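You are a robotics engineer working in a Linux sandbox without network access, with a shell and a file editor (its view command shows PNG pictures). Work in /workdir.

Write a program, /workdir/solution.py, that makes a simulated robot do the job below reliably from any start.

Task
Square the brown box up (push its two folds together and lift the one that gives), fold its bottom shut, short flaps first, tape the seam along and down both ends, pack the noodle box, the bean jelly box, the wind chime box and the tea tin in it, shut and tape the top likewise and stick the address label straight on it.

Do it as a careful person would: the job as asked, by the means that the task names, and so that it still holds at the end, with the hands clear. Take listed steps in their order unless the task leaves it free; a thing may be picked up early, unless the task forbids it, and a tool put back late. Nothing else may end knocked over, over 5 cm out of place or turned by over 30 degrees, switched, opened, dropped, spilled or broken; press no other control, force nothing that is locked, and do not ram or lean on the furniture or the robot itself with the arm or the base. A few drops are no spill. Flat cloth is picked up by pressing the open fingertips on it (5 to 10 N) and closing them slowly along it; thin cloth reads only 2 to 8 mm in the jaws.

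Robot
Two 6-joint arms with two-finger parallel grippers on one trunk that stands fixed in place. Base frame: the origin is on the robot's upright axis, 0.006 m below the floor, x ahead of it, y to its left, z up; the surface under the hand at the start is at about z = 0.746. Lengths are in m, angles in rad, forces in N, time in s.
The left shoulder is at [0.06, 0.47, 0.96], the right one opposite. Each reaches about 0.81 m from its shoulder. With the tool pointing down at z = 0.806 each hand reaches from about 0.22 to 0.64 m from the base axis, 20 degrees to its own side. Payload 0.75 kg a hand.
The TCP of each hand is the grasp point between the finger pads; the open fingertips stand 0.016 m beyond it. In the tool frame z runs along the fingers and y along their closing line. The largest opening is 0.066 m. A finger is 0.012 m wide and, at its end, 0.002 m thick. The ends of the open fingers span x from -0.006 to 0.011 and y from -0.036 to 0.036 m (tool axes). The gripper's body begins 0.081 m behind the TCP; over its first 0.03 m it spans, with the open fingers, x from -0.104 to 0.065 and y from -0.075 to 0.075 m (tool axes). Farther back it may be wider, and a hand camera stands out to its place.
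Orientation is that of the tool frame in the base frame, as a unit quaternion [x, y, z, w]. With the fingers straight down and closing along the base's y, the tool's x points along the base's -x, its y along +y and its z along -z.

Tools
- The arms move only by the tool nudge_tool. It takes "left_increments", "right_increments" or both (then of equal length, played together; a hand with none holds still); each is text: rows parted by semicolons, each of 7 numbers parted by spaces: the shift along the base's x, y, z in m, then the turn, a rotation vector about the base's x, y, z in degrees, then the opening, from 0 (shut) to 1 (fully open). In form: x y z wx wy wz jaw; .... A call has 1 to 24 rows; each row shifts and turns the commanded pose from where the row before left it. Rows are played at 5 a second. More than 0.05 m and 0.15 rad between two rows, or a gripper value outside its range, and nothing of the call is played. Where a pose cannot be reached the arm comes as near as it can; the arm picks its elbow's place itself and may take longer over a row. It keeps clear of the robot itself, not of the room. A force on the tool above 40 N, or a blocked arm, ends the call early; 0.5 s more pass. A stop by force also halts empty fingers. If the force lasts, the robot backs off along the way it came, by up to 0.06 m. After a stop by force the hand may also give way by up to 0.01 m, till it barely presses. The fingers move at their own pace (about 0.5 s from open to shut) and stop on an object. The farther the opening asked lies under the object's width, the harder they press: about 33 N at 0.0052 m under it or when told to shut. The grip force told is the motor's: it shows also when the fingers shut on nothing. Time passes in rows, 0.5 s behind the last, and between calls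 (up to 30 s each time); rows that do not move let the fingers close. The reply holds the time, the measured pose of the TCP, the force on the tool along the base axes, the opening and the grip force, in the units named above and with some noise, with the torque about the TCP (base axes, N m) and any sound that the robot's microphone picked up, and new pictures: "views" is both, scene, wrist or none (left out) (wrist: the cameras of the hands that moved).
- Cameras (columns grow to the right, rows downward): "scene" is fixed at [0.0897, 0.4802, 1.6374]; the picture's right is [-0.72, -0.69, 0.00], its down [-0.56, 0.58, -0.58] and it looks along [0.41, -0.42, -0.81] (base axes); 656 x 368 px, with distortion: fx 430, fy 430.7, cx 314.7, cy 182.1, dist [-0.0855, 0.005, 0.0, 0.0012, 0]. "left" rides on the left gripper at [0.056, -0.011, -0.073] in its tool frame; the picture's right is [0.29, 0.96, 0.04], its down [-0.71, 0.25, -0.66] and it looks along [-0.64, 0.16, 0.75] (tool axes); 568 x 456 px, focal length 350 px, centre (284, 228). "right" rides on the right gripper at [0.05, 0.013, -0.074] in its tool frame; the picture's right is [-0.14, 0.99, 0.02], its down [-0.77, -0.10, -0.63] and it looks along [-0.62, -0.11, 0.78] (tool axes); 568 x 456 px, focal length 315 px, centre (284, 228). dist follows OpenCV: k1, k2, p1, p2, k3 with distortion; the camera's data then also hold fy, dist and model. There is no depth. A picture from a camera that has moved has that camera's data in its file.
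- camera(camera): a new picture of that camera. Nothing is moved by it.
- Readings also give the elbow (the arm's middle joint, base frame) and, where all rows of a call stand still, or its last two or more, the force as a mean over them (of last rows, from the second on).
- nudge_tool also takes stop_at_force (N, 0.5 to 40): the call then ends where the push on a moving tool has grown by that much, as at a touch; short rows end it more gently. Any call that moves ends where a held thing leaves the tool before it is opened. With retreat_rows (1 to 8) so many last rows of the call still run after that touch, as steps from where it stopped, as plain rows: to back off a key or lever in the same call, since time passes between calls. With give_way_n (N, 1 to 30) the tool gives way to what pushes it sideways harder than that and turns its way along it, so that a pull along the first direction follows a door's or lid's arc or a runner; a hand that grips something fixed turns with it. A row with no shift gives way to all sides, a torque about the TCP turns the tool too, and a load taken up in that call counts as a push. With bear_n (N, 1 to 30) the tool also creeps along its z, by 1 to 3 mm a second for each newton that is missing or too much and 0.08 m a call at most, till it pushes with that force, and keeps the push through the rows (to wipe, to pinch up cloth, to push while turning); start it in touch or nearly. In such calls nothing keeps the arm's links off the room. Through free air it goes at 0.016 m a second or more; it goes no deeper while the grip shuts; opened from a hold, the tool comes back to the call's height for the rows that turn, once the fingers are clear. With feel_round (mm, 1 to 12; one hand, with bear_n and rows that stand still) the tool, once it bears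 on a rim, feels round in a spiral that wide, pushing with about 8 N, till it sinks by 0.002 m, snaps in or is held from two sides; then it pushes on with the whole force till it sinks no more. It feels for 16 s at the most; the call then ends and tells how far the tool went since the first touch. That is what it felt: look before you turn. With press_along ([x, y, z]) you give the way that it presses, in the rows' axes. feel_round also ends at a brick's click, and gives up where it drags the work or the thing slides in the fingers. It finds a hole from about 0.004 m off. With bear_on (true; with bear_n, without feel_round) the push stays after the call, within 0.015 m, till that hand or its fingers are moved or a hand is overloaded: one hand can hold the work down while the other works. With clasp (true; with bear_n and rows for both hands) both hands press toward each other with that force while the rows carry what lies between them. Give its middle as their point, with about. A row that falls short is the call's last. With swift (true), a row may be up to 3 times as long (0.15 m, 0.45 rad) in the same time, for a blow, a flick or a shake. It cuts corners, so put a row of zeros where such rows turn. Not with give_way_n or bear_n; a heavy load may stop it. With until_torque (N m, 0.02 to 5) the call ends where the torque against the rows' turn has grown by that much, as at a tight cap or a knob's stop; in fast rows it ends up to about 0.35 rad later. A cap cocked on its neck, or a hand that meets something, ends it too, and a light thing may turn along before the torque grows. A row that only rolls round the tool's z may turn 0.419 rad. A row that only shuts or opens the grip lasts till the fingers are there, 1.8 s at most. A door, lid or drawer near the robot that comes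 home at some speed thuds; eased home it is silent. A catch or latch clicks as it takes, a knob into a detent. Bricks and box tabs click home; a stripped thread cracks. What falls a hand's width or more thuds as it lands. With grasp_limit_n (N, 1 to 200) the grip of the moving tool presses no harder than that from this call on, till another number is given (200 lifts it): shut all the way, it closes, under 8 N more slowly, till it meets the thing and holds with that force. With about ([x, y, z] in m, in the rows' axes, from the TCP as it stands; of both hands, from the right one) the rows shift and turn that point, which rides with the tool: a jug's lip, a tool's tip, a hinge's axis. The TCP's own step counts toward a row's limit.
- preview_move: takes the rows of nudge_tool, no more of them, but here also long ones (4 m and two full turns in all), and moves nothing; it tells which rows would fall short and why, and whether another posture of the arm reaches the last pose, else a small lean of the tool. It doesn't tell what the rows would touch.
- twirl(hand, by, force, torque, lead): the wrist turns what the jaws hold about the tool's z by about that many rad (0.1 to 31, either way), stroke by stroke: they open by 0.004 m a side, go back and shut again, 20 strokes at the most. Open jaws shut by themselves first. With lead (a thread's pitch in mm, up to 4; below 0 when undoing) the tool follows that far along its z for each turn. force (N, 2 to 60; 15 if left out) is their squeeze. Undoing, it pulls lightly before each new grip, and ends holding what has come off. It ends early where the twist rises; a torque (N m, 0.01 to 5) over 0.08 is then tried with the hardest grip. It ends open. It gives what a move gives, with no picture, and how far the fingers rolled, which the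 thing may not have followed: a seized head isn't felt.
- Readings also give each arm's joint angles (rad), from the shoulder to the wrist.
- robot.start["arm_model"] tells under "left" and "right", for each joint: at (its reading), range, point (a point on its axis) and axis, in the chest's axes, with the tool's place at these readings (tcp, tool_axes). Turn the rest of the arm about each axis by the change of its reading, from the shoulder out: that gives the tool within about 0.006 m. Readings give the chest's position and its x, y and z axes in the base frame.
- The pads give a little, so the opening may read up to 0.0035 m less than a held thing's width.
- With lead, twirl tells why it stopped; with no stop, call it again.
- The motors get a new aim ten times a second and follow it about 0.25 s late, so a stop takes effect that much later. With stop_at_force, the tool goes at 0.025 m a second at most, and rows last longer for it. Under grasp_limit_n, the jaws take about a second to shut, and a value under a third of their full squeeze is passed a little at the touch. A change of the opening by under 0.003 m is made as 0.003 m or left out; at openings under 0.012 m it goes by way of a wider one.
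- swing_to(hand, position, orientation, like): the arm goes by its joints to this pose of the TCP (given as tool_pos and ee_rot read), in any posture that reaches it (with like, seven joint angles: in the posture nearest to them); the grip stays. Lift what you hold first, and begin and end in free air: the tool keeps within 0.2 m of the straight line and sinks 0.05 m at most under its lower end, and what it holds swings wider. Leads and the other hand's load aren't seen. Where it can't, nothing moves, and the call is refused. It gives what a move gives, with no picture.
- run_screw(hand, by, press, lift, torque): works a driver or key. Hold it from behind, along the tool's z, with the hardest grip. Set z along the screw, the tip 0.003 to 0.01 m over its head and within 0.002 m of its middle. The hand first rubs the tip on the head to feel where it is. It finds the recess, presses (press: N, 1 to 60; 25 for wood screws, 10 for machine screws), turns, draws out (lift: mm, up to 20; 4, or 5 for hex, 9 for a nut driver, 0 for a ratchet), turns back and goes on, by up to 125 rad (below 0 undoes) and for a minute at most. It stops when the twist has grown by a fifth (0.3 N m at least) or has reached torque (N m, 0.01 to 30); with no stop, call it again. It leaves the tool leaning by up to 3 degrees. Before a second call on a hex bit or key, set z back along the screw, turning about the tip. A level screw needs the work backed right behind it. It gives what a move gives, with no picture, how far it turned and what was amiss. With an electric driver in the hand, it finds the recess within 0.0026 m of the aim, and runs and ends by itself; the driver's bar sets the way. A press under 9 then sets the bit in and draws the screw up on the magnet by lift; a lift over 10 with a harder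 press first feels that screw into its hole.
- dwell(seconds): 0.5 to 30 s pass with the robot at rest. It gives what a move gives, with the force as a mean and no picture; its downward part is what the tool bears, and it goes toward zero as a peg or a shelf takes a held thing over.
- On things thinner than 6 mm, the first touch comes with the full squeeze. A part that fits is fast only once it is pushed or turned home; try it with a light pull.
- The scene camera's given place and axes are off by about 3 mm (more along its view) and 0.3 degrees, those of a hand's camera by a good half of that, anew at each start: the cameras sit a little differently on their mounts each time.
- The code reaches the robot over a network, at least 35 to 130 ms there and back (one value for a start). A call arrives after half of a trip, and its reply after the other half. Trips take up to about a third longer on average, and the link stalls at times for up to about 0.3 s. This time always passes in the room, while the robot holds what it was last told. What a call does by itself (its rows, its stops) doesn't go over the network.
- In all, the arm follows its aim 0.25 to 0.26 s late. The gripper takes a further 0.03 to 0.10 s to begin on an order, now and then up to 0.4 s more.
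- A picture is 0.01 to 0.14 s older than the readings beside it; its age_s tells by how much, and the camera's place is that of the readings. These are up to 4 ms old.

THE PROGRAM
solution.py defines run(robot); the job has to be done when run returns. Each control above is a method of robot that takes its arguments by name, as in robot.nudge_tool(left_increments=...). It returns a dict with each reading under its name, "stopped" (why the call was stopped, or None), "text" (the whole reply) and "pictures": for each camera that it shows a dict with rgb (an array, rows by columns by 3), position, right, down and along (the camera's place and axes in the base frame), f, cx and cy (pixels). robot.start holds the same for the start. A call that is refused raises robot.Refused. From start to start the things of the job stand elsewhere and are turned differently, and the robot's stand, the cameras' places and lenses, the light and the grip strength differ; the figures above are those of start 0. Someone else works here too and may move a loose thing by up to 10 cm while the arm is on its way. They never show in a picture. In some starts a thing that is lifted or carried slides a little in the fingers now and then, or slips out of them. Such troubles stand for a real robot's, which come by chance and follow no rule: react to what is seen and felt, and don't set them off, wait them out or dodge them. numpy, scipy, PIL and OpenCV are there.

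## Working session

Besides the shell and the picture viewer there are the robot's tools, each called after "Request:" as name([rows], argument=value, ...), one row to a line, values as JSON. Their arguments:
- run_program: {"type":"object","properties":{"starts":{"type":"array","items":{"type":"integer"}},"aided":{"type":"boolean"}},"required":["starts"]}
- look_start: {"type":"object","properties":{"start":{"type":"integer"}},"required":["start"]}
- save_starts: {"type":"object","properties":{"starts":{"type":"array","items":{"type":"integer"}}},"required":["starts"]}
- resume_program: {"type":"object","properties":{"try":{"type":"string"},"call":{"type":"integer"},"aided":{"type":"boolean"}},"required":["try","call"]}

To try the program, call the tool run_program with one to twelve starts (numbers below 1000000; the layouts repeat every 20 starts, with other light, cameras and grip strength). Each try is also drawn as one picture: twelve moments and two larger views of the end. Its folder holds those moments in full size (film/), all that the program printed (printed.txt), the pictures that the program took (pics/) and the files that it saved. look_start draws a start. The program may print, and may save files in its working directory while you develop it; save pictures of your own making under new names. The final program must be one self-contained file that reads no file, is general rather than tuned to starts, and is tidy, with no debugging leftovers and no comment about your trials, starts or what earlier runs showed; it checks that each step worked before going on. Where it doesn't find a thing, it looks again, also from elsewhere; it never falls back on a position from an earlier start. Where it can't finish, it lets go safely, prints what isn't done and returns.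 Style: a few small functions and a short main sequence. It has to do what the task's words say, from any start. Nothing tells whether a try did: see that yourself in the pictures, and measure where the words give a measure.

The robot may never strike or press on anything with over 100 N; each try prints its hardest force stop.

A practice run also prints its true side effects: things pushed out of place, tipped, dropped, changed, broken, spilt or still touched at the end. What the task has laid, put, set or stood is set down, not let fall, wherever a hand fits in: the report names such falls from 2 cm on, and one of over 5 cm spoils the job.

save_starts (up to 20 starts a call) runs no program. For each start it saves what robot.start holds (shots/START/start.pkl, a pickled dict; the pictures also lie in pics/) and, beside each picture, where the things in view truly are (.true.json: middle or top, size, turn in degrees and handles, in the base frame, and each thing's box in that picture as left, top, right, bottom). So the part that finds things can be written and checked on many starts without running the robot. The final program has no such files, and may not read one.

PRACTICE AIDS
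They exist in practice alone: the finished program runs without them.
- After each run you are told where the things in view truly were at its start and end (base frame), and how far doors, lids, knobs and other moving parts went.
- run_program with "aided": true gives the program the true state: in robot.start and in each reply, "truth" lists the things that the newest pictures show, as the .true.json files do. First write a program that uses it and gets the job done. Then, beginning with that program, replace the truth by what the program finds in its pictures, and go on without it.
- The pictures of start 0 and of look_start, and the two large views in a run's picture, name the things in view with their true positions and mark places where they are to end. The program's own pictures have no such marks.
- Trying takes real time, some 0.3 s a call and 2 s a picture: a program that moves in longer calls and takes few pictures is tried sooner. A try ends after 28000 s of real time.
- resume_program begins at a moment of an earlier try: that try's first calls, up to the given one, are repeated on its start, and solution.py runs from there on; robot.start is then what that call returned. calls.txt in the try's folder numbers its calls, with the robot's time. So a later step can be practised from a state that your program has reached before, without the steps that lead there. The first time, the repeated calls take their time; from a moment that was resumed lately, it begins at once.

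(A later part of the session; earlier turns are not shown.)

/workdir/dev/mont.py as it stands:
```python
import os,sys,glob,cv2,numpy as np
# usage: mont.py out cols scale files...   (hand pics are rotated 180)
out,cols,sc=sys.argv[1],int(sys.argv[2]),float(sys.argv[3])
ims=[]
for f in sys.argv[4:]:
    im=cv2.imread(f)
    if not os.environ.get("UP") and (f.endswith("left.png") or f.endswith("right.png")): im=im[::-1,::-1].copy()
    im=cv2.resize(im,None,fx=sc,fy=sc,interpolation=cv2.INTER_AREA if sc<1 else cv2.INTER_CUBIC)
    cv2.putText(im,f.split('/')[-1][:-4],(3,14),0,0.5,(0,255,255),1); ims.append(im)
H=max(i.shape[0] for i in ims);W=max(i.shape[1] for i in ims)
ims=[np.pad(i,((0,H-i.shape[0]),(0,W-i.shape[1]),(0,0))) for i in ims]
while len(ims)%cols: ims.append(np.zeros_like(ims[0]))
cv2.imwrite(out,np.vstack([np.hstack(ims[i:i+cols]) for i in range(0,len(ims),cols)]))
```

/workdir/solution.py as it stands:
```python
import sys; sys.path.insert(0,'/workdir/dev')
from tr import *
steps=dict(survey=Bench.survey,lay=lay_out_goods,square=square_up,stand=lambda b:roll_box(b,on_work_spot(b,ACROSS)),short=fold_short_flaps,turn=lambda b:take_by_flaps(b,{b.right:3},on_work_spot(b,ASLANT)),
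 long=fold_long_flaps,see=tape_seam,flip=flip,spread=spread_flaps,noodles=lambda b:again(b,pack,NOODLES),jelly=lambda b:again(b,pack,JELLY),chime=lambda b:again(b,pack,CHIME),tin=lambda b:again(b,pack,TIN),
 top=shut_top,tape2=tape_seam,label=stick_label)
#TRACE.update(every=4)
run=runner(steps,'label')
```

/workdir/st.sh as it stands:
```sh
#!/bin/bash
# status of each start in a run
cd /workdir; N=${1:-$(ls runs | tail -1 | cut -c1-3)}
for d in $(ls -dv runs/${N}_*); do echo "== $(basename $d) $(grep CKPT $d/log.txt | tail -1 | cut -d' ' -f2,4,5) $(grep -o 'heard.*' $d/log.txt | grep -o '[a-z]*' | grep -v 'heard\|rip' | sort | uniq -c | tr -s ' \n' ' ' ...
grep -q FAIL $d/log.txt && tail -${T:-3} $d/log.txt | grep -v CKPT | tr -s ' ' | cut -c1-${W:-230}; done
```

Request:
run_program(starts=[0,1,2,3,4,5], aided=true)

```text
start 0: the program ran to its end; ended at 948 s after 512 calls; force stops 0; side effects: none; picture: runs/117_start0/film.png
truly, at the start (base frame, m): brown box middle [0.45, 0.071, 0.748], turned -92.0 degrees; noodle box middle [0.419, 0.25, 0.762], turned -91.0 degrees; brown box inside top [0.405, 0.073, 0.83], turned -92.0 degrees; bean jelly box middle [0.487, 0.33, 0.761], turned -90.0 degrees; wind chime box middle [0.454, 0.414, 0.773], turned -49.0 degrees; tea tin middle [0.324, -0.237, 0.781], turned -74.0 degrees; address label middle [0.608, 0.296, 0.821], turned -92.0 degrees; brown box back bottom flap middle [0.353, -0.086, 0.757], turned to 0.0 degrees (shut 90.0, open 0.0); brown box back wall middle [0.444, -0.089, 0.757], turned to 178.0 degrees (shut 90.0, open 0.0); brown box front bottom flap middle [0.358, 0.074, 0.748], turned to 0.0 degrees (shut 90.0, open 0.0); brown box left bottom flap middle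 [0.364, 0.109, 0.755], turned to 0.0 degrees (shut 90.0, open 0.0); brown box left wall middle [0.451, 0.106, 0.755], turned to 2.0 degrees (shut 90.0, open 0.0); brown box back top flap middle [0.535, -0.092, 0.757], turned to 0.0 degrees (shut 90.0, open 0.0); brown box front top flap middle [0.541, 0.068, 0.748], turned to 0.0 degrees (shut 90.0, open 0.0); brown box left top flap middle [0.538, 0.103, 0.755], turned to 0.0 degrees (shut 90.0, open 0.0); label feeder middle [0.634, 0.295, 0.784], turned -92.0 degrees
truly, at the end (base frame, m): brown box middle [0.486, -0.028, 0.799], turned -46.0 degrees; noodle box middle [0.434, -0.066, 0.769], turned -135.0 degrees; brown box inside top [0.428, -0.086, 0.754], turned -46.0 degrees; bean jelly box middle [0.393, -0.121, 0.775], turned -49.0 degrees; wind chime box middle [0.454, 0.414, 0.773], turned -49.0 degrees; tea tin middle [0.324, -0.241, 0.781], turned -74.0 degrees; address label middle [0.608, 0.296, 0.821], turned -92.0 degrees; brown box back top flap middle [0.343, -0.16, 0.875], turned to -49.9 degrees (shut 90.0, open 0.0); red tape gun middle [0.436, -0.354, 0.775], turned -11.0 degrees; brown box right top flap middle [0.524, -0.185, 0.877], turned to -37.9 degrees (shut 90.0, open 0.0); brown box back wall middle [0.365, -0.138, 0.799], turned to 87.9 degrees (shut 90.0, open 0.0); brown box right wall middle [0.507, -0.167, 0.799], turned to 92.1 degrees (shut 90.0, open 0.0); brown box back bottom flap middle [0.394, -0.11, 0.748], turned to 90.1 degrees (shut 90.0, open 0.0); brown box right bottom flap middle [0.48, -0.137, 0.752], turned to 89.8 degrees (shut 90.0, open 0.0); brown box left top flap middle [0.327, 0.018, 0.878], turned to -37.7 degrees (shut 90.0, open 0.0); brown box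 left wall middle [0.344, 0.0, 0.799], turned to 92.1 degrees (shut 90.0, open 0.0)
truly, parts that move: brown box back bottom flap turns from 90 (shut) to 0 (open) degrees: 0 at the start, -0.1 to 90.3 on the way, 90.1 at the end; brown box back wall turns from 90 (shut) to 0 (open) degrees: 178 at the start, 45 to 178 on the way, 87.9 at the end; brown box front bottom flap turns from 90 (shut) to 0 (open) degrees: 0 at the start, -0.4 to 90.3 on the way, 90.1 at the end; brown box left bottom flap turns from 90 (shut) to 0 (open) degrees: 0 at the start, -0.1 to 148.8 on the way, 89.8 at the end; brown box left wall turns from 90 (shut) to 0 (open) degrees: 2 at the start, 2 to 135 on the way, 92.1 at the end; brown box back top flap turns from 90 (shut) to 0 (open) degrees: 0 at the start, -87.1 to 1.2 on the way, -49.9 at the end; brown box front top flap turns from 90 (shut) to 0 (open) degrees: 0 at the start, -91.1 to 1 on the way, -53.2 at the end; brown box left top flap turns from 90 (shut) to 0 (open) degrees: 0 at the start, -67.6 to 0.6 on the way, -37.7 at the end

start 1: the program ran to its end; ended at 157 s after 87 calls; force stops 1, the hardest at 40 N; side effects: the hand isn't clear of gift box; picture: runs/117_start1/film.png
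truly, at the start (base frame, m): brown box middle [0.499, 0.057, 0.747], turned -86.0 degrees; noodle box middle [0.493, 0.346, 0.76], turned 167.0 degrees; bean jelly box middle [0.432, 0.219, 0.759], turned -113.0 degrees; wind chime box middle [0.355, 0.475, 0.771], turned -110.0 degrees; tea tin middle [0.43, -0.266, 0.778], turned -92.0 degrees; address label middle [0.63, 0.298, 0.82], turned -86.0 degrees; brown box back bottom flap middle [0.42, -0.109, 0.756], turned to 0.0 degrees (shut 90.0, open 0.0); brown box front bottom flap middle [0.407, 0.05, 0.747], turned to 0.0 degrees (shut 90.0, open 0.0); brown box left bottom flap middle [0.409, 0.086, 0.753], turned to 0.0 degrees (shut 90.0, open 0.0); brown box back wall middle [0.511, -0.102, 0.756], turned to 178.0 degrees (shut 90.0, open 0.0); brown box left wall middle [0.496, 0.092, 0.753], turned to 2.0 degrees (shut 90.0, open 0.0); brown box back top flap middle [0.602, -0.095, 0.756], turned to 0.0 degrees (shut 90.0, open 0.0); brown box left top flap middle [0.583, 0.099, 0.753], turned to 0.0 degrees (shut 90.0, open 0.0); brown box front top flap middle [0.59, 0.064, 0.747], turned to 0.0 degrees (shut 90.0, open 0.0); label feeder middle [0.656, 0.3, 0.782], turned -86.0 degrees; magazine bundle middle [0.526, 0.564, 0.763], turned -86.0 degrees
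truly, at the end (base frame, m): brown box middle [0.497, 0.061, 0.747], turned -85.0 degrees; noodle box middle [0.493, 0.346, 0.76], turned 167.0 degrees; brown box inside top [0.452, 0.057, 0.828], turned -85.0 degrees; bean jelly box middle [0.372, 0.328, 0.759], turned -113.0 degrees; wind chime box middle [0.355, 0.475, 0.771], turned -110.0 degrees; tea tin middle [0.43, -0.266, 0.778], turned -92.0 degrees; address label middle [0.63, 0.298, 0.82], turned -86.0 degrees; brown box left wall middle [0.494, 0.096, 0.753], turned to 2.0 degrees (shut 90.0, open 0.0); brown box right wall middle [0.514, -0.134, 0.749], turned to 2.0 degrees (shut 90.0, open 0.0); brown box right bottom flap middle [0.427, -0.141, 0.749], turned to -0.0 degrees (shut 90.0, open 0.0); brown box left top flap middle [0.581, 0.103, 0.753], turned to 0.0 degrees (shut 90.0, open 0.0); brown box left bottom flap middle [0.406, 0.088, 0.753], turned to 0.0 degrees (shut 90.0, open 0.0); brown box back wall middle [0.511, -0.098, 0.756], turned to 178.0 degrees (shut 90.0, open 0.0); brown box right top flap middle [0.601, -0.126, 0.749], turned to -0.0 degrees (shut 90.0, open 0.0); brown box back bottom flap middle [0.42, -0.107, 0.756], turned to 0.0 degrees (shut 90.0, open 0.0); red tape gun middle [0.56, -0.364, 0.774], turned 47.0 degrees
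truly, parts that move: brown box back bottom flap turns from 90 (shut) to 0 (open) degrees: 0 at the start, 0 to 0 on the way, 0 at the end; brown box front bottom flap turns from 90 (shut) to 0 (open) degrees: 0 at the start, 0 to 0 on the way, 0 at the end; brown box left bottom flap turns from 90 (shut) to 0 (open) degrees: 0 at the start, 0 to 0 on the way, 0 at the end; brown box back wall turns from 90 (shut) to 0 (open) degrees: 178 at the start, 178 to 178 on the way, 178 at the end; brown box left wall turns from 90 (shut) to 0 (open) degrees: 2 at the start, 2 to 2 on the way, 2 at the end; brown box back top flap turns from 90 (shut) to 0 (open) degrees: 0 at the start, 0 to 0 on the way, 0 at the end; brown box left top flap turns from 90 (shut) to 0 (open) degrees: 0 at the start, 0 to 0 on the way, 0 at the end; brown box front top flap turns from 90 (shut) to 0 (open) degrees: 0 at the start, 0 to 0 on the way, 0 at the end

start 2: the program ran to its end; ended at 528 s after 273 calls; force stops 0; side effects: gift box back bottom is still touched; gift box front bottom is still touched; gift gun is still touched; picture: runs/117_start2/film.png
truly, at the start (base frame, m): brown box middle [0.487, -0.015, 0.735], turned -111.0 degrees; noodle box middle [0.429, 0.162, 0.75], turned -96.0 degrees; brown box inside top [0.446, 0.001, 0.817], turned -111.0 degrees; bean jelly box middle [0.382, 0.293, 0.749], turned 29.0 degrees; wind chime box middle [0.638, 0.335, 0.762], turned 141.0 degrees; tea tin middle [0.292, -0.268, 0.768], turned -104.0 degrees; address label middle [0.606, 0.189, 0.808], turned -100.0 degrees; brown box back bottom flap middle [0.345, -0.132, 0.745], turned to 0.0 degrees (shut 90.0, open 0.0); brown box back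 wall middle [0.431, -0.164, 0.745], turned to 178.0 degrees (shut 90.0, open 0.0); brown box front bottom flap middle [0.402, 0.017, 0.735], turned to 0.0 degrees (shut 90.0, open 0.0); brown box right wall middle [0.418, -0.198, 0.738], turned to 2.0 degrees (shut 90.0, open 0.0); brown box left bottom flap middle [0.418, 0.049, 0.742], turned to 0.0 degrees (shut 90.0, open 0.0); brown box left wall middle [0.5, 0.018, 0.742], turned to 2.0 degrees (shut 90.0, open 0.0); brown box back top flap middle [0.516, -0.197, 0.745], turned to 0.0 degrees (shut 90.0, open 0.0); brown box right top flap middle [0.5, -0.228, 0.738], turned to -0.0 degrees (shut 90.0, open 0.0); brown box front top flap middle [0.573, -0.047, 0.735], turned to 0.0 degrees (shut 90.0, open 0.0)
truly, at the end (base frame, m): brown box middle [0.412, -0.106, 0.865], turned -32.0 degrees; noodle box middle [0.465, 0.309, 0.75], turned 46.0 degrees; brown box inside top [0.455, -0.036, 0.909], turned -32.0 degrees; bean jelly box middle [0.382, 0.293, 0.749], turned 29.0 degrees; wind chime box middle [0.638, 0.335, 0.762], turned 141.0 degrees; tea tin middle [0.287, -0.274, 0.768], turned -102.0 degrees; address label middle [0.606, 0.194, 0.808], turned -102.0 degrees; brown box left bottom flap middle [0.388, 0.007, 0.911], turned to 90.2 degrees (shut 90.0, open 0.0); brown box back bottom flap middle [0.471, 0.002, 0.915], turned to 90.3 degrees (shut 90.0, open 0.0); brown box front bottom flap middle [0.433, -0.071, 0.915], turned to 90.3 degrees (shut 90.0, open 0.0); red tape gun middle [0.578, -0.114, 1.055], turned -32.0 degrees; brown box left wall middle [0.352, 0.027, 0.865], turned to 92.3 degrees (shut 90.0, open 0.0); brown box back wall middle [0.492, 0.037, 0.865], turned to 87.7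 degrees (shut 90.0, open 0.0); brown box right bottom flap middle [0.516, -0.076, 0.911], turned to 90.0 degrees (shut 90.0, open 0.0); brown box right wall middle [0.551, -0.096, 0.865], turned to 92.3 degrees (shut 90.0, open 0.0); brown box left top flap middle [0.352, 0.027, 0.777], turned to -0.1 degrees (shut 90.0, open 0.0)
truly, parts that move: brown box back bottom flap turns from 90 (shut) to 0 (open) degrees: 0 at the start, 0 to 90.3 on the way, 90.3 at the end; brown box back wall turns from 90 (shut) to 0 (open) degrees: 178 at the start, 45.7 to 178 on the way, 87.7 at the end; brown box front bottom flap turns from 90 (shut) to 0 (open) degrees: 0 at the start, -1.5 to 90.3 on the way, 90.3 at the end; brown box right wall turns from 90 (shut) to 0 (open) degrees: 2 at the start, 2 to 134.3 on the way, 92.3 at the end; brown box left bottom flap turns from 90 (shut) to 0 (open) degrees: 0 at the start, 0 to 148.9 on the way, 90.2 at the end; brown box left wall turns from 90 (shut) to 0 (open) degrees: 2 at the start, 2 to 134.3 on the way, 92.3 at the end; brown box back top flap turns from 90 (shut) to 0 (open) degrees: 0 at the start, -0.4 to 1.9 on the way, -0.4 at the end; brown box right top flap turns from 90 (shut) to 0 (open) degrees: -0 at the start, -0 to -0 on the way, -0 at the end

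start 3: the program ran to its end; ended at 444 s after 244 calls; force stops 1, the hardest at 40 N; side effects: gift box back is still touched; picture: runs/117_start3/film.png
truly, at the start (base frame, m): brown box middle [0.461, -0.035, 0.74], turned -94.0 degrees; noodle box middle [0.464, 0.127, 0.755], turned -101.0 degrees; brown box inside top [0.417, -0.031, 0.822], turned -94.0 degrees; bean jelly box middle [0.457, 0.249, 0.754], turned 164.0 degrees; wind chime box middle [0.372, -0.341, 0.767], turned -85.0 degrees; tea tin middle [0.586, 0.295, 0.772], turned -112.0 degrees; address label middle [0.639, 0.154, 0.814], turned -107.0 degrees; brown box back bottom flap middle [0.358, -0.187, 0.75], turned to 0.0 degrees (shut 90.0, open 0.0); brown box right bottom flap middle [0.359, -0.222, 0.743], turned to -0.0 degrees (shut 90.0, open 0.0); brown box front bottom flap middle [0.37, -0.028, 0.74], turned to 0.0 degrees (shut 90.0, open 0.0); brown box back wall middle [0.449, -0.194, 0.75], turned to 178.0 degrees (shut 90.0, open 0.0); brown box left bottom flap middle [0.377, 0.007, 0.747], turned to 0.0 degrees (shut 90.0, open 0.0); brown box left wall middle [0.464, 0.0, 0.747], turned to 2.0 degrees (shut 90.0, open 0.0); brown box back top flap middle [0.54, -0.201, 0.75], turned to 0.0 degrees (shut 90.0, open 0.0); brown box front top flap middle [0.553, -0.042, 0.74], turned to 0.0 degrees (shut 90.0, open 0.0); brown box left top flap middle [0.551, -0.006, 0.747], turned to 0.0 degrees (shut 90.0, open 0.0)
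truly, at the end (base frame, m): brown box middle [0.446, -0.104, 0.74], turned -93.0 degrees; noodle box middle [0.448, 0.387, 0.755], turned 48.0 degrees; brown box inside top [0.401, -0.102, 0.822], turned -93.0 degrees; bean jelly box middle [0.457, 0.249, 0.754], turned 164.0 degrees; wind chime box middle [0.371, -0.348, 0.767], turned -91.0 degrees; tea tin middle [0.383, 0.234, 0.772], turned -119.0 degrees; address label middle [0.639, 0.154, 0.814], turned -107.0 degrees; brown box right wall middle [0.442, -0.164, 0.8], turned to 135.0 degrees (shut 90.0, open 0.0); brown box right top flap middle [0.53, -0.169, 0.8], turned to -0.0 degrees (shut 90.0, open 0.0); brown box back wall middle [0.452, 0.009, 0.857], turned to 45.0 degrees (shut 90.0, open 0.0); brown box right bottom flap middle [0.355, -0.159, 0.8], turned to -0.0 degrees (shut 90.0, open 0.0); brown box back top flap middle [0.543, 0.004, 0.857], turned to 0.2 degrees (shut 90.0, open 0.0); brown box back bottom flap middle [0.361, 0.014, 0.857], turned to 0.2 degrees (shut 90.0, open 0.0); brown box front top flap middle [0.537, -0.109, 0.741], turned to 0.5 degrees (shut 90.0, open 0.0); brown box front bottom flap middle [0.354, -0.099, 0.74], turned to 0.2 degrees (shut 90.0, open 0.0); brown box left wall middle [0.455, 0.069, 0.797], turned to 135.0 degrees (shut 90.0, open 0.0)
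truly, parts that move: brown box back bottom flap turns from 90 (shut) to 0 (open) degrees: 0 at the start, 0 to 0.2 on the way, 0.2 at the end; brown box right bottom flap turns from 90 (shut) to 0 (open) degrees: -0 at the start, -0 to -0 on the way, -0 at the end; brown box front bottom flap turns from 90 (shut) to 0 (open) degrees: 0 at the start, 0 to 0.5 on the way, 0.2 at the end; brown box back wall turns from 90 (shut) to 0 (open) degrees: 178 at the start, 45 to 178 on the way, 45 at the end; brown box left bottom flap turns from 90 (shut) to 0 (open) degrees: 0 at the start, -0.2 to 0 on the way, -0.2 at the end; brown box left wall turns from 90 (shut) to 0 (open) degrees: 2 at the start, 2 to 135 on the way, 135 at the end; brown box back top flap turns from 90 (shut) to 0 (open) degrees: 0 at the start, 0 to 0.2 on the way, 0.2 at the end; brown box front top flap turns from 90 (shut) to 0 (open) degrees: 0 at the start, 0 to 1.1 on the way, 0.5 at the end

start 4: the program ran to its end; ended at 443 s after 229 calls; force stops 0; side effects: gift box back bottom is still touched; gift box front bottom is still touched; gift gun is still touched; picture: runs/117_start4/film.png
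truly, at the start (base frame, m): brown box middle [0.475, 0.079, 0.742], turned -94.0 degrees; noodle box middle [0.447, 0.241, 0.756], turned -88.0 degrees; brown box inside top [0.431, 0.082, 0.823], turned -94.0 degrees; bean jelly box middle [0.513, 0.395, 0.755], turned -31.0 degrees; wind chime box middle [0.371, 0.489, 0.767], turned 61.0 degrees; tea tin middle [0.325, -0.253, 0.775], turned -92.0 degrees; address label middle [0.641, 0.298, 0.815], turned -94.0 degrees; brown box back bottom flap middle [0.373, -0.075, 0.751], turned to 0.0 degrees (shut 90.0, open 0.0); brown box back wall middle [0.464, -0.081, 0.751], turned to 178.0 degrees (shut 90.0, open 0.0); brown box front bottom flap middle [0.384, 0.085, 0.742], turned to 0.0 degrees (shut 90.0, open 0.0); brown box left bottom flap middle [0.39, 0.12, 0.748], turned to 0.0 degrees (shut 90.0, open 0.0); brown box left wall middle [0.478, 0.114, 0.748], turned to 2.0 degrees (shut 90.0, open 0.0); brown box back top flap middle [0.555, -0.087, 0.751], turned to 0.0 degrees (shut 90.0, open 0.0); brown box front top flap middle [0.566, 0.072, 0.742], turned to 0.0 degrees (shut 90.0, open 0.0); brown box left top flap middle [0.565, 0.108, 0.748], turned to 0.0 degrees (shut 90.0, open 0.0); red tape gun middle [0.482, -0.352, 0.769], turned 36.0 degrees
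truly, at the end (base frame, m): brown box middle [0.406, -0.106, 0.871], turned -32.0 degrees; noodle box middle [0.433, 0.291, 0.756], turned -88.0 degrees; brown box inside top [0.45, -0.036, 0.916], turned -32.0 degrees; bean jelly box middle [0.513, 0.395, 0.755], turned -31.0 degrees; wind chime box middle [0.371, 0.489, 0.767], turned 61.0 degrees; tea tin middle [0.325, -0.254, 0.775], turned -92.0 degrees; address label middle [0.641, 0.298, 0.815], turned -94.0 degrees; brown box back bottom flap middle [0.466, 0.002, 0.922], turned to 90.3 degrees (shut 90.0, open 0.0); brown box left bottom flap middle [0.383, 0.007, 0.918], turned to 90.0 degrees (shut 90.0, open 0.0); brown box front bottom flap middle [0.428, -0.071, 0.922], turned to 90.3 degrees (shut 90.0, open 0.0); red tape gun middle [0.576, -0.118, 1.063], turned -40.0 degrees; brown box back wall middle [0.487, 0.037, 0.871], turned to 87.7 degrees (shut 90.0, open 0.0); brown box right bottom flap middle [0.511, -0.076, 0.918], turned to 90.0 degrees (shut 90.0, open 0.0); brown box left wall middle [0.348, 0.027, 0.871], turned to 92.3 degrees (shut 90.0, open 0.0); brown box right wall middle [0.546, -0.096, 0.871], turned to 92.3 degrees (shut 90.0, open 0.0); brown box left top flap middle [0.348, 0.027, 0.784], turned to -0.1 degrees (shut 90.0, open 0.0)
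truly, parts that move: brown box back bottom flap turns from 90 (shut) to 0 (open) degrees: 0 at the start, 0 to 90.3 on the way, 90.3 at the end; brown box back wall turns from 90 (shut) to 0 (open) degrees: 178 at the start, 45 to 178 on the way, 87.7 at the end; brown box front bottom flap turns from 90 (shut) to 0 (open) degrees: 0 at the start, -1.2 to 90.3 on the way, 90.3 at the end; brown box left bottom flap turns from 90 (shut) to 0 (open) degrees: 0 at the start, -0.1 to 148.6 on the way, 90 at the end; brown box left wall turns from 90 (shut) to 0 (open) degrees: 2 at the start, 2 to 135 on the way, 92.3 at the end; brown box back top flap turns from 90 (shut) to 0 (open) degrees: 0 at the start, -0.3 to 1.4 on the way, -0.3 at the end; brown box front top flap turns from 90 (shut) to 0 (open) degrees: 0 at the start, 0 to 3 on the way, 0.5 at the end; brown box left top flap turns from 90 (shut) to 0 (open) degrees: 0 at the start, -0.1 to 0 on the way, -0.1 at the end

start 5: the program ran to its end; ended at 433 s after 214 calls; force stops 0; side effects: none; picture: runs/117_start5/film.png
truly, at the start (base frame, m): brown box middle [0.371, -0.024, 0.744], turned -70.0 degrees; noodle box middle [0.457, 0.28, 0.758], turned 175.0 degrees; brown box inside top [0.329, -0.039, 0.826], turned -70.0 degrees; bean jelly box middle [0.356, 0.148, 0.757], turned -86.0 degrees; tea tin middle [0.279, -0.338, 0.776], turned -95.0 degrees; address label middle [0.564, 0.249, 0.818], turned -120.0 degrees; label feeder middle [0.586, 0.236, 0.78], turned -120.0 degrees; brown box back bottom flap middle [0.34, -0.205, 0.754], turned to 0.0 degrees (shut 90.0, open 0.0); brown box back wall middle [0.426, -0.174, 0.754], turned to 178.0 degrees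 (shut 90.0, open 0.0); brown box front bottom flap middle [0.285, -0.055, 0.744], turned to 0.0 degrees (shut 90.0, open 0.0); magazine bundle middle [0.512, 0.474, 0.759], turned -85.0 degrees; brown box left bottom flap middle [0.277, -0.021, 0.751], turned to 0.0 degrees (shut 90.0, open 0.0); brown box left wall middle [0.359, 0.009, 0.751], turned to 2.0 degrees (shut 90.0, open 0.0); brown box back top flap middle [0.512, -0.143, 0.754], turned to 0.0 degrees (shut 90.0, open 0.0); brown box front top flap middle [0.457, 0.007, 0.744], turned to 0.0 degrees (shut 90.0, open 0.0); brown box left top flap middle [0.441, 0.039, 0.751], turned to 0.0 degrees (shut 90.0, open 0.0)
truly, at the end (base frame, m): brown box middle [0.364, -0.069, 0.874], turned -27.0 degrees; noodle box middle [0.457, 0.28, 0.758], turned 175.0 degrees; brown box inside top [0.401, 0.003, 0.918], turned -27.0 degrees; bean jelly box middle [0.34, 0.212, 0.757], turned -87.0 degrees; wind chime box middle [0.318, 0.316, 0.768], turned -117.0 degrees; tea tin middle [0.279, -0.338, 0.776], turned -95.0 degrees; address label middle [0.564, 0.249, 0.818], turned -120.0 degrees; brown box left bottom flap middle [0.324, 0.036, 0.961], turned to 1.0 degrees (shut 90.0, open 0.0); brown box left wall middle [0.324, 0.037, 0.874], turned to 66.0 degrees (shut 90.0, open 0.0); brown box front bottom flap middle [0.363, -0.07, 0.965], turned to -1.0 degrees (shut 90.0, open 0.0); brown box back bottom flap middle [0.491, 0.035, 0.965], turned to -1.3 degrees (shut 90.0, open 0.0); brown box left top flap middle [0.324, 0.037, 0.786], turned to -0.1 degrees (shut 90.0, open 0.0); brown box back wall middle [0.49, 0.034, 0.874], turned to 114.0 degrees (shut 90.0, open 0.0); brown box right bottom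 flap middle [0.53, -0.071, 0.961], turned to 1.1 degrees (shut 90.0, open 0.0); brown box front top flap middle [0.364, -0.069, 0.783], turned to 1.3 degrees (shut 90.0, open 0.0); brown box back top flap middle [0.49, 0.033, 0.783], turned to 1.1 degrees (shut 90.0, open 0.0)
truly, parts that move: brown box back bottom flap turns from 90 (shut) to 0 (open) degrees: 0 at the start, -1.5 to 0.1 on the way, -1.3 at the end; brown box back wall turns from 90 (shut) to 0 (open) degrees: 178 at the start, 45 to 178 on the way, 114 at the end; brown box front bottom flap turns from 90 (shut) to 0 (open) degrees: 0 at the start, -1.1 to 0.5 on the way, -1 at the end; brown box left bottom flap turns from 90 (shut) to 0 (open) degrees: 0 at the start, -0.1 to 2.8 on the way, 1 at the end; brown box left wall turns from 90 (shut) to 0 (open) degrees: 2 at the start, 2 to 135 on the way, 66 at the end; brown box back top flap turns from 90 (shut) to 0 (open) degrees: 0 at the start, 0 to 7.5 on the way, 1.1 at the end; brown box front top flap turns from 90 (shut) to 0 (open) degrees: 0 at the start, -0.1 to 1.4 on the way, 1.3 at the end; brown box left top flap turns from 90 (shut) to 0 (open) degrees: 0 at the start, -0.1 to 0 on the way, -0.1 at the end
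```

```bash
cd /workdir && T=7 ./st.sh 117
```

```text
== 117_start0 noodles 427 t=839  2 snap  !1
 box [89] moved [-0. 0.] 0 c=88 [-38 -53 -38 -50] err [1. 1. 2.] 0.8 c=92 b[90 90 90 90] t[-38 -50 -38 -53]
 locate jelly [ 15 15 -67] 0.15 near
 locate jelly [ 1 19 -86] 0.42 near
 locate jelly [ -38 -217 -55] 0.24 
 locate jelly [ -39 -219 -58] 0.22 near
 locate jelly [ -39 -220 -53] 0.24 near
FAIL Trouble('the bean jelly box is not to be found') again:67>pack:330>find:154
== 117_start1 lay 63 t=110  !1
 set aside bean jelly box
 locate jelly [-1 4 1] 0.91 near
 close jelly [-2 4 1] z1 [90] change [-0.7 0.2]
 by [-0.063 0.108]
 # 87 stopped in row 11 (left hand): the force on the tool passed its limit at 40 N (the readings are from after the stop); the commanded pose is now the measured one
 ! 87 a move was cut short: stopped in row 11 (left hand): the force on the tool passed its limit at 40 N (the readings are from after the stop); the comman
FAIL Blocked('a move was cut short: stopped in row 11 (left hand): the force on the tool passed its limit at 40 N (the readings are from after the stop); the commanded pose is now the measured one') square_up:101><genexpr>:101>pus
== 117_start2 long 235 t=455  !0
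 close tape [-8 0 -1] z2 [53] change [-3.2 -0.6]
 hold [79, 43, 43] [-7.4 0.4 -6.7 -0.6 -9.8 -1.3]
 hold [78, 50, 51] [ -7.2 0.9 -7.2 0.2 -10.9 -1.1]
 # 267 heard: rip, rip
 hold [64, 46, 39] [-4. 0.3 -5.1 0.1 -8.4 -1.5]
 # 273 heard: rip
FAIL Trouble('the tape gun is stuck') tape_seam:153>run_tape:126>roll:106
== 117_start3 lay 105 t=182  !8
 # 232 stopped in row 2 (right hand): the held thing left the tool; the commanded pose is now the measured one
 ! 232 a move was cut short: stopped in row 2 (right hand): the held thing left the tool; the commanded pose is now the measured one
 # 233 stopped (right hand): the held thing left the tool; the commanded pose is now the measured one
 ! 233 a move was cut short: stopped (right hand): the held thing left the tool; the commanded pose is now the measured one
 # 244 stopped in row 3 (right hand): the force on the tool passed its limit at 40 N (the readings are from after the stop); the commanded pose is now the measured one
 ! 244 a move was cut short: stopped in row 3 (right hand): the force on the tool passed its limit at 40 N (the readings are from after the stop); the comman
FAIL Blocked('a move was cut short: stopped in row 3 (right hand): the force on the tool passed its limit at 40 N (the readings are from after the stop); the commanded pose is now the measured one') square_up:105>overbend:94>advan
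== 117_start4 long 199 t=385  !1
 close tape [ 0 -4 0] z1 [73] change [1.3 0. ]
 hold [83, 83, 35] [-0. 0.2 -1.2 0.3 0.5 0.5]
 hold [53, 28, 25] [-0.5 -0.8 -0.6 0. 0.6 0.4]
 # 224 heard: rip
 hold [53, 23, 29] [ 0.3 -0.1 -0.8 0.1 1.3 -0.3]
 # 229 heard: rip
FAIL Trouble('the tape gun is stuck') tape_seam:153>run_tape:126>roll:106
== 117_start5 stand 190 t=374  !0
 close tape [-2 0 1] z2 [64] change [-1.9 -0.5]
 by [-0.143 -0.082]
 box [92] moved [-6. 2.] 2 c=86 [ 0 1 0 -1] err [-1. 0. 1.] 0.1 c=86 b[-0 0 -0 0] t[-0 0 -0 0]
 box [17, 76] moved [-9. 6.] 60 c=66 [ 3 -7 102 2] err [-2. -0. 1.] 0.1 c=66 b[1 -1 1 -1] t[-1 1 -0 1]
 plan right inf 
FAIL Trouble('the right hand has no room or no reach') fold_short_flaps:248>prepare:160>reach:46
```

```bash
cd /workdir && tr -s ' ' < runs/117_start0/log.txt | cut -c1-200 | tail -42
```

```text
 # 253 heard: snap, rip, rip
 # 254 heard: rip
 > hold [ 0.002 -0.001 0.001]
 # 259 heard: rip, rip
 # 260 heard: rip, rip, rip
 # 261 heard: rip, rip
 # 263 heard: rip
 # 264 heard: rip
 # 266 heard: snap
 box [81] moved [10. -4.] 2 c=93 [90 90 90 91] err [1. 1. 0.] 0.5 c=92 b[90 90 90 90] t[-0 0 -0 0]
 > [0.59 0.55 0.5 0.48 0.48 0.46 0.46 0.46]
 > [0.29 0.16 0.13 0.21 0.23 0.21 0.26 0.19]
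 > [0.54 0.55 0.55 0.56 0.56 0.55 0.55 0.55 0.54 0.55 0.55 0.54 0.54 0.53 0.54 0.53 0.52 0.53 0.53 0.52 0.54 0.6 ]
CKPT see 117_start0 290 t=582
 box [89] moved [-1. 0.] 1 c=93 [90 90 90 91] err [1. 1. 0.] 0.6 c=92 b[90 90 90 90] t[-0 0 -0 0]
 set aside tape gun
 locate tape [3 2 2] 0.64 near
 close tape [3 3 1] z-0 [73] change [0.2 0.6]
 by [-0.048 -0.007]
 box [86] moved [-5. 1.] 1 c=92 [90 87 90 90] err [1. 2. 0.] 0.6 c=92 b[90 90 90 90] t[-0 1 -0 0]
 box [83] moved [-2. -2.] 2 c=88 [-38 2 -38 0] err [1. 2. 2.] 0.7 c=92 b[90 90 90 90] t[-38 1 -38 0]
 box [80] moved [ 3. -2.] -0 c=88 [-38 1 -38 1] err [1. 1. 2.] 0.7 c=92 b[90 90 90 90] t[-38 -0 -38 0]
CKPT flip 117_start0 373 t=748
 box [84] moved [-0. -0.] -0 c=88 [-38 -54 -39 -51] err [1. 2. 2.] 0.7 c=92 b[90 90 90 90] t[-38 -51 -38 -53]
CKPT spread 117_start0 389 t=785
 locate noodle [-1 2 0] 0.92 near
 plan left 1.40 open=0.0644 spin=0 pitc=20 roll=-12 (card 6@1 strain 1.01@3/5 d=0.576 q=[0.9 1. 0.8 0.1 1. 0.3]; gap 30@0)
 close noodle [0 2 0] z-0 [94] change [0.5 0.2]
 close noodle [-5 9 -1] z6 [41] change [-0.9 12.5]
 box [83] moved [-16. -34.] -7 c=88 [-38 -53 -38 -50] err [1. 1. 2.] 0.7 c=92 b[90 90 90 90] t[-38 -50 -38 -53]
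CKPT noodles 117_start0 427 t=839
 locate jelly [-2 2 0] 0.84 near
 plan left 1.04 open=0.0529 spin=0 pitc=30 roll=12 (card 8@4 strain 0.90@3/5 d=0.567 q=[1. 0.9 0.9 0. 0.8 0.3]; gap 3@4)
 close jelly [0 2 0] z-0 [89] change [ 1.6 -0.5]
 close jelly [ 4 21 -86] z36 [22] change [-15.3 2.7]
 box [89] moved [-0. 0.] 0 c=88 [-38 -53 -38 -50] err [1. 1. 2.] 0.8 c=92 b[90 90 90 90] t[-38 -50 -38 -53]
 locate jelly [ 15 15 -67] 0.15 near
 locate jelly [ 1 19 -86] 0.42 near
 locate jelly [ -38 -217 -55] 0.24 
 locate jelly [ -39 -219 -58] 0.22 near
 locate jelly [ -39 -220 -53] 0.24 near
FAIL Trouble('the bean jelly box is not to be found') again:67>pack:330>find:154
```

View /workdir/runs/117_start0/film.png

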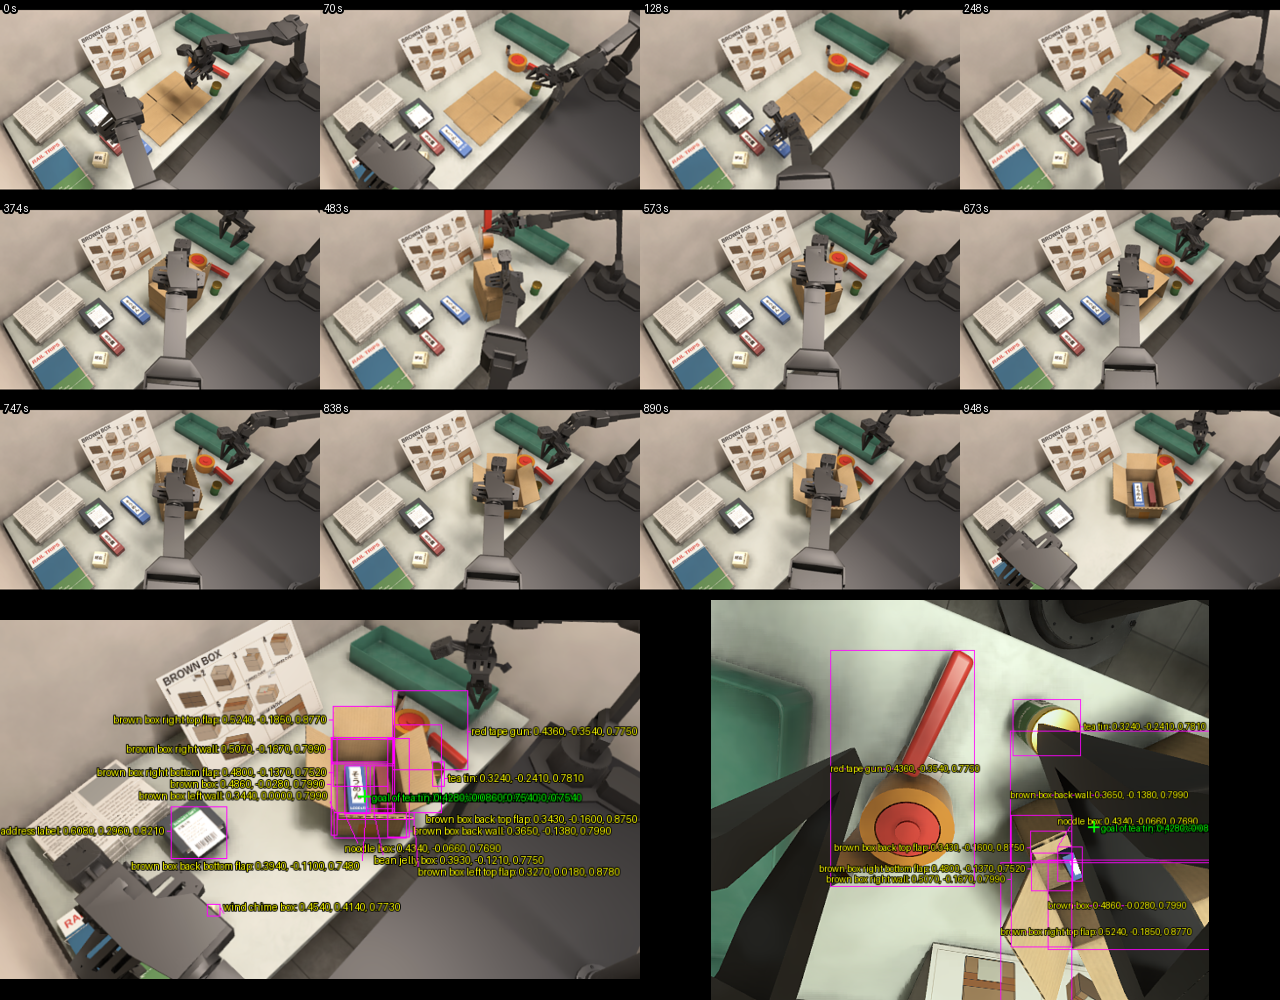

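```bash
cd /workdir && for s in 1 3 5; do echo == $s; tr -s ' ' < runs/117_start$s/log.txt | grep -v "^ !\|locate.*[0-9] $" | cut -c1-190 | tail -28; done; tail -1 runs/117_start1/log.txt | cut -c200-; tail -3 runs/117_start1/readings.txt; tail -3 runs/117_start1/calls.txt | cut -c1-200
```

```text
== 1
 cal [-0.1 4.9 1.7 0.4] 0.96
CKPT survey 117_start1 62 t=101
CKPT lay 117_start1 63 t=110
 set aside bean jelly box
 locate jelly [-1 4 1] 0.91 near
 close jelly [-2 4 1] z1 [90] change [-0.7 0.2]
 by [-0.063 0.108]
 # 87 stopped in row 11 (left hand): the force on the tool passed its limit at 40 N (the readings are from after the stop); the commanded pose is now the measured one
FAIL Blocked('a move was cut short: stopped in row 11 (left hand): the force on the tool passed its limit at 40 N (the readings are from after the stop); the commanded pose is now the measur
== 3
 cal [ 3.5 -1. -0.7 -0.1] 0.94
CKPT survey 117_start3 63 t=102
 bring noodle bo [0.47 0.13]
 locate noodle [ 4 0 -1] 0.94 near
 close noodle [ 3 -1 -1] z-1 [93] change [-0.2 -0.1]
 to [0.45 0.39]
 bring tea tin [0.59 0.29]
 locate tea [4 0 0] 0.84 near
 close tea [3 0 0] z-1 [75] change [-0.9 0. ]
 to [0.38 0.23]
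CKPT lay 117_start3 105 t=182
 box [81] moved [-13. 13.] 2 c=43 [0 0 0 0] err [ 3. -1. 1.] -0.3 c=44 b[-0 0 0 0] t[-0 0 0 0]
 # 130 stopped in row 1 (right hand): the held thing left the tool; the commanded pose is now the measured one
 # 131 stopped (right hand): the held thing left the tool; the commanded pose is now the measured one
 # 136 stopped in row 2 (right hand): the held thing left the tool; the commanded pose is now the measured one
 box [75] moved [ 0. -8.] 1 c=79 [0 0 0 0] err [ 3. -0. 1.] -0.1 c=79 b[-0 0 0 0] t[-0 0 0 0]
 # 165 stopped in row 2 (right hand): the held thing left the tool; the commanded pose is now the measured one
 box [73] moved [2. 2.] -1 c=86 [0 0 0 0] err [ 3. -1. -1.] -0.0 c=85 b[-0 0 -0 0] t[-0 0 -0 1]
 # 198 stopped in row 2 (right hand): the held thing left the tool; the commanded pose is now the measured one
 box [75] moved [-2. 4.] -0 c=85 [0 0 0 0] err [ 3. -0. -1.] -0.1 c=85 b[-0 0 -0 0] t[-0 0 -0 1]
 # 232 stopped in row 2 (right hand): the held thing left the tool; the commanded pose is now the measured one
 # 233 stopped (right hand): the held thing left the tool; the commanded pose is now the measured one
 # 244 stopped in row 3 (right hand): the force on the tool passed its limit at 40 N (the readings are from after the stop); the commanded pose is now the measured one
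FAIL Blocked('a move was cut short: stopped in row 3 (right hand): the force on the tool passed its limit at 40 N (the readings are from after the stop); the commanded pose is now the measur
== 5
 cal [-0.4 -1.1 1.3 0.1] 0.93
CKPT survey 117_start5 63 t=102
CKPT lay 117_start5 64 t=112
 set aside bean jelly box
 locate jelly [-1 -1 0] 0.92 near
 close jelly [-2 -2 0] z2 [90] change [-0.3 -0.1]
 by [-0.017 0.063]
 set aside tape gun
 locate tape [0 1 1] 0.73 near
 close tape [-2 0 1] z2 [65] change [-2. -1.]
 by [ 0.018 -0.03 ]
 box [78] moved [-3. 9.] -1 c=30 [0 0 0 0] err [-0. 0. 2.] -0.1 c=30 b[-0 0 0 0] t[-0 0 0 0]
 box [86] moved [0. 2.] -0 c=86 [0 0 0 0] err [-1. 0. 2.] -0.1 c=86 b[-0 0 -0 0] t[-0 0 -0 0]
CKPT square 117_start5 154 t=294
 set aside tape gun
 locate tape [0 1 0] 0.73 near
 close tape [-2 0 1] z2 [64] change [-1.9 -0.5]
 by [-0.143 -0.082]
 box [92] moved [-6. 2.] 2 c=86 [ 0 1 0 -1] err [-1. 0. 1.] 0.1 c=86 b[-0 0 -0 0] t[-0 0 -0 0]
CKPT stand 117_start5 190 t=374
 box [17, 76] moved [-9. 6.] 60 c=66 [ 3 -7 102 2] err [-2. -0. 1.] 0.1 c=66 b[1 -1 1 -1] t[-1 1 -0 1]
 plan right inf 
FAIL Trouble('the right hand has no room or no reach') fold_short_flaps:248>prepare:160>reach:46
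square_up:101><genexpr>:101>push_folds:52>advance:148>move:331>play:319>call:290
85 152.0 0.553 0.415 0.0 1.677 0.131 0.674 -1.009 -11.8 7.7 1.7 0.19 0.26 -0.07 0.405 0.565 0.0 1.377 0.218 1.152 -1.335 -16.3 -6.7 0.1 -0.28 0.29 0.09
86 154.0 0.553 0.569 0.0 1.737 0.178 0.461 -1.075 2.2 -2.1 5.2 0.2 0.29 -0.06 0.405 0.698 0.0 1.443 0.251 0.962 -1.408 4.3 0.8 5.6 -0.24 0.36 0.1
87 156.7 0.56 0.634 0.0 1.723 0.168 0.401 -1.058 4.3 -4.2 -0.8 -0.23 -0.17 0.12 0.431 0.763 0.0 1.445 0.272 0.892 -1.417 10.3 5.1 -0.6 -0.03 0.38 0.0
85 152.0 s nudge_tool
86 154.0 s nudge_tool
87 156.7 s nudge_tool
```

```bash
cd /workdir && ls runs/117_start1/film | head -20; python3 dev/mont.py tmp/a.png 2 1 runs/117_start1/film/*end* ; cat dev/ed.py; cat dev/dry.py | head -90
```

```text
00_0s.png
01_13s.png
02_25s.png
03_37s.png
04_51s.png
05_64s.png
06_76s.png
07_91s.png
08_101s.png
09_124s.png
10_140s.png
11_157s.png
def edit(p,*pairs):
    import glob; p=p if '/' in p else glob.glob('/workdir/src/'+p+'*.py')[0]
    s=open(p).read()
    for a,b in zip(pairs[::2],pairs[1::2]):
        if isinstance(a,tuple): i=s.index(a[0]); j=s.index(a[1],i) if a[1] else len(s); s=s[:i]+b+s[j:]; continue
        assert s.count(a)==1,(s.count(a),a)
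        s=s.replace(a,b)
    open(p,'w').write(s)
"""Kinematics-only run with true places: python3 dev/dry.py first last [layouts]"""
import sys,os,time; sys.path.insert(0,'/workdir/dev'); sys.path.insert(0,'/workdir')
os.makedirs('/workdir/tmp/dry',exist_ok=True); os.chdir('/workdir/tmp/dry')
import lab; from data import *
import solution, tr; tr.TRACE.clear()
tr.log=lambda *a: OUT.append(' '.join(map(str,a)).strip()); tr.VERBOSE='-v' in sys.argv; args=[a for a in sys.argv[1:] if a!='-v']
class Fake:
    class Refused(Exception): pass
    def __init__(s,start): s.start=start; s.state=dict(start); s.t=0; s.n=0; s.truth={}
    def out(s,dt):
        s.t+=dt; s.n+=1
        for a in s.b.arms:
            s.state[a.name+'_joint angles']=np.insert(a.wanted,2,0); s.state[a.name+'_gripper_width']=a.opening; s.state[a.name+'_grasp_force']=22
            if a.opening==0:
                for t in s.b.things.values():
                    if norm(apply(t.T,t.kind.hold(t.size) if t.kind is not LABEL else (0,0,9))-apply(a.aim,TIP[:3,3]))<.035: s.state[a.name+'_gripper_width']=t.blocks()[-1].size[1]
                if a.cargo: s.state[a.name+'_gripper_width']=a.width
        return dict(s.state,text='',stopped=None)
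    def swing_to(s,**k): return s.out(2)
    def nudge_tool(s,**k): return s.out(.6+max(v.count(';')+1 for v in k.values() if isinstance(v,str))/5)
    def dwell(s,seconds): return s.out(seconds)
Bench.snap=lambda b,arm=None: None
Bench.locate=lambda b,kind,views,near=None:(b.things[kind],1)
Bench.refine=lambda b,t,*a:(t,1)
def fb(b,**k):
    for a in b.free_arms():
        b.look(a,b.box.T[:3,3],0,45,.38)
    return b.box
Bench.find_box=fb
if os.path.exists('/workdir/dev/dry_more.py'): exec(open('/workdir/dev/dry_more.py').read())
names=list(solution.steps); QUIET=[]
CACHE=args[0][0]=='+'; args[0]=args[0].lstrip('+')
if ':' in args[0]: first,args[0]=args[0].split(':'); QUIET=names[:names.index(first)]
if 'square' in QUIET: solution.steps['square']=lambda b: setattr(b,'box',lying_carton(*(apply(b.box.T,(.1,0,0))[:2]*(0,1)+(work_spot(b)[0],0)),b.table[2,3],yaw_of(b.box.T),90))
for s,T in layouts():
    if args[1:] and str(s) not in args[1:]: continue
    OUT=[]; f=Fake(pickle.load(open(f'/workdir/shots/{s}/start.pkl','rb'))); b=f.b=Bench(f); p=true_flatbox(T); t0=time.time()
    b.box=lying_carton(*p,2); b.table=shift(np.clip(p[0]-.16,.235,.325),0,p[2])
    T.setdefault('red tape gun',dict(centre=[p[0]+.04,-.44],yaw=10,size=[0,0,0]))
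    for n,(k,dy) in TRUE.items(): b.things[k]=Thing(k,level(*T[n]['centre'][:2],p[2],T[n]['yaw']+dy),vec(*T[n]['size'])[[1,0,2] if dy else [0,1,2]] if len(k.size) else vec())
    b.homes=dict(b.things)
    for a in b.arms: b.swing(a,PARKED)
    try:
        if CACHE: name='load'; b,f.state=unpickle(f'{s}_{QUIET[-1]}.pkl'); b.robot=f; f.b=b
        for name in names[len(QUIET) if CACHE else 1:names.index(args[0])+1]:
            k=len(OUT); solution.steps[name](b)
            b.robot=None; dump((b,{k:v for k,v in f.state.items() if k!='pictures'}),f'{s}_{name}.pkl'); b.robot=f
            if len(OUT)>k: OUT.insert(k,f'[{name}]')
            OUT[:]=[o for o in OUT if not o.startswith('>')]
            if name in QUIET and name!='lay': del OUT[k:]
    except Exception as e: OUT.append(f'FAIL [{name}] {e} @'+'>'.join(x.name for x in traceback.extract_tb(e.__traceback__) if '/src/' in x.filename))
    print(s,'t=%.0f cpu=%.0f'%(f.t,time.time()-t0),' | '.join(OUT),flush=True)[ WARN:0@0.010] global loadsave.cpp:275 findDecoder imread_('runs/117_start1/film/*end*'): can't open/read file: check file path/integrity
Traceback (most recent call last):
  File "/workdir/dev/mont.py", line 8, in <module>
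    im=cv2.resize(im,None,fx=sc,fy=sc,interpolation=cv2.INTER_AREA if sc<1 else cv2.INTER_CUBIC)
cv2.error: OpenCV(4.12.0) /io/opencv/modules/imgproc/src/resize.cpp:4208: error: (-215:Assertion failed) !ssize.empty() in function 'resize'
```

```bash
cd /workdir && python3 -c "
import cv2
im=cv2.imread('runs/117_start1/film.png'); cv2.imwrite('tmp/a.png',np.vstack([cv2.resize(cv2.imread('runs/117_start1/film/11_157s.png'),None,fx=1.5,fy=1.5)]))"; python3 dev/dry.py square 1 -v | cut -c1-900
```

```text
1 t=147 cpu=14 [lay] | bring wind chim [0.36 0.48] | plan left 0.02 open=0.066 spin=0 pitc=0 roll=0 | to [0.4 0.4] | set aside bean jelly box | plan left 0.02 open=0.058 spin=0 pitc=0 roll=0 | by [-0.035  0.035] | plan left 0.57 open=0.04 alon=0.015 firs=15 back=0 (card 15@14 strain 0.10@0/18 d=0.507 q=[ 0.5  0.6  1.4  0.3  1.1 -1.1]; gap 6@9) | plan right 0.11 open=0 alon=-0.015 firs=15 back=0 | plan left 0.15 open=0 back=12 | plan right 0.07 open=0 back=0 | FAIL [square] division by zero @square_up>overbend>prepare>best>choose>way_of>as_stop>rampTraceback (most recent call last):
  File "<string>", line 3, in <module>
    im=cv2.imread('runs/117_start1/film.png'); cv2.imwrite('tmp/a.png',np.vstack([cv2.resize(cv2.imread('runs/117_start1/film/11_157s.png'),None,fx=1.5,fy=1.5)]))
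                                                                       ^^
NameError: name 'np' is not defined
```

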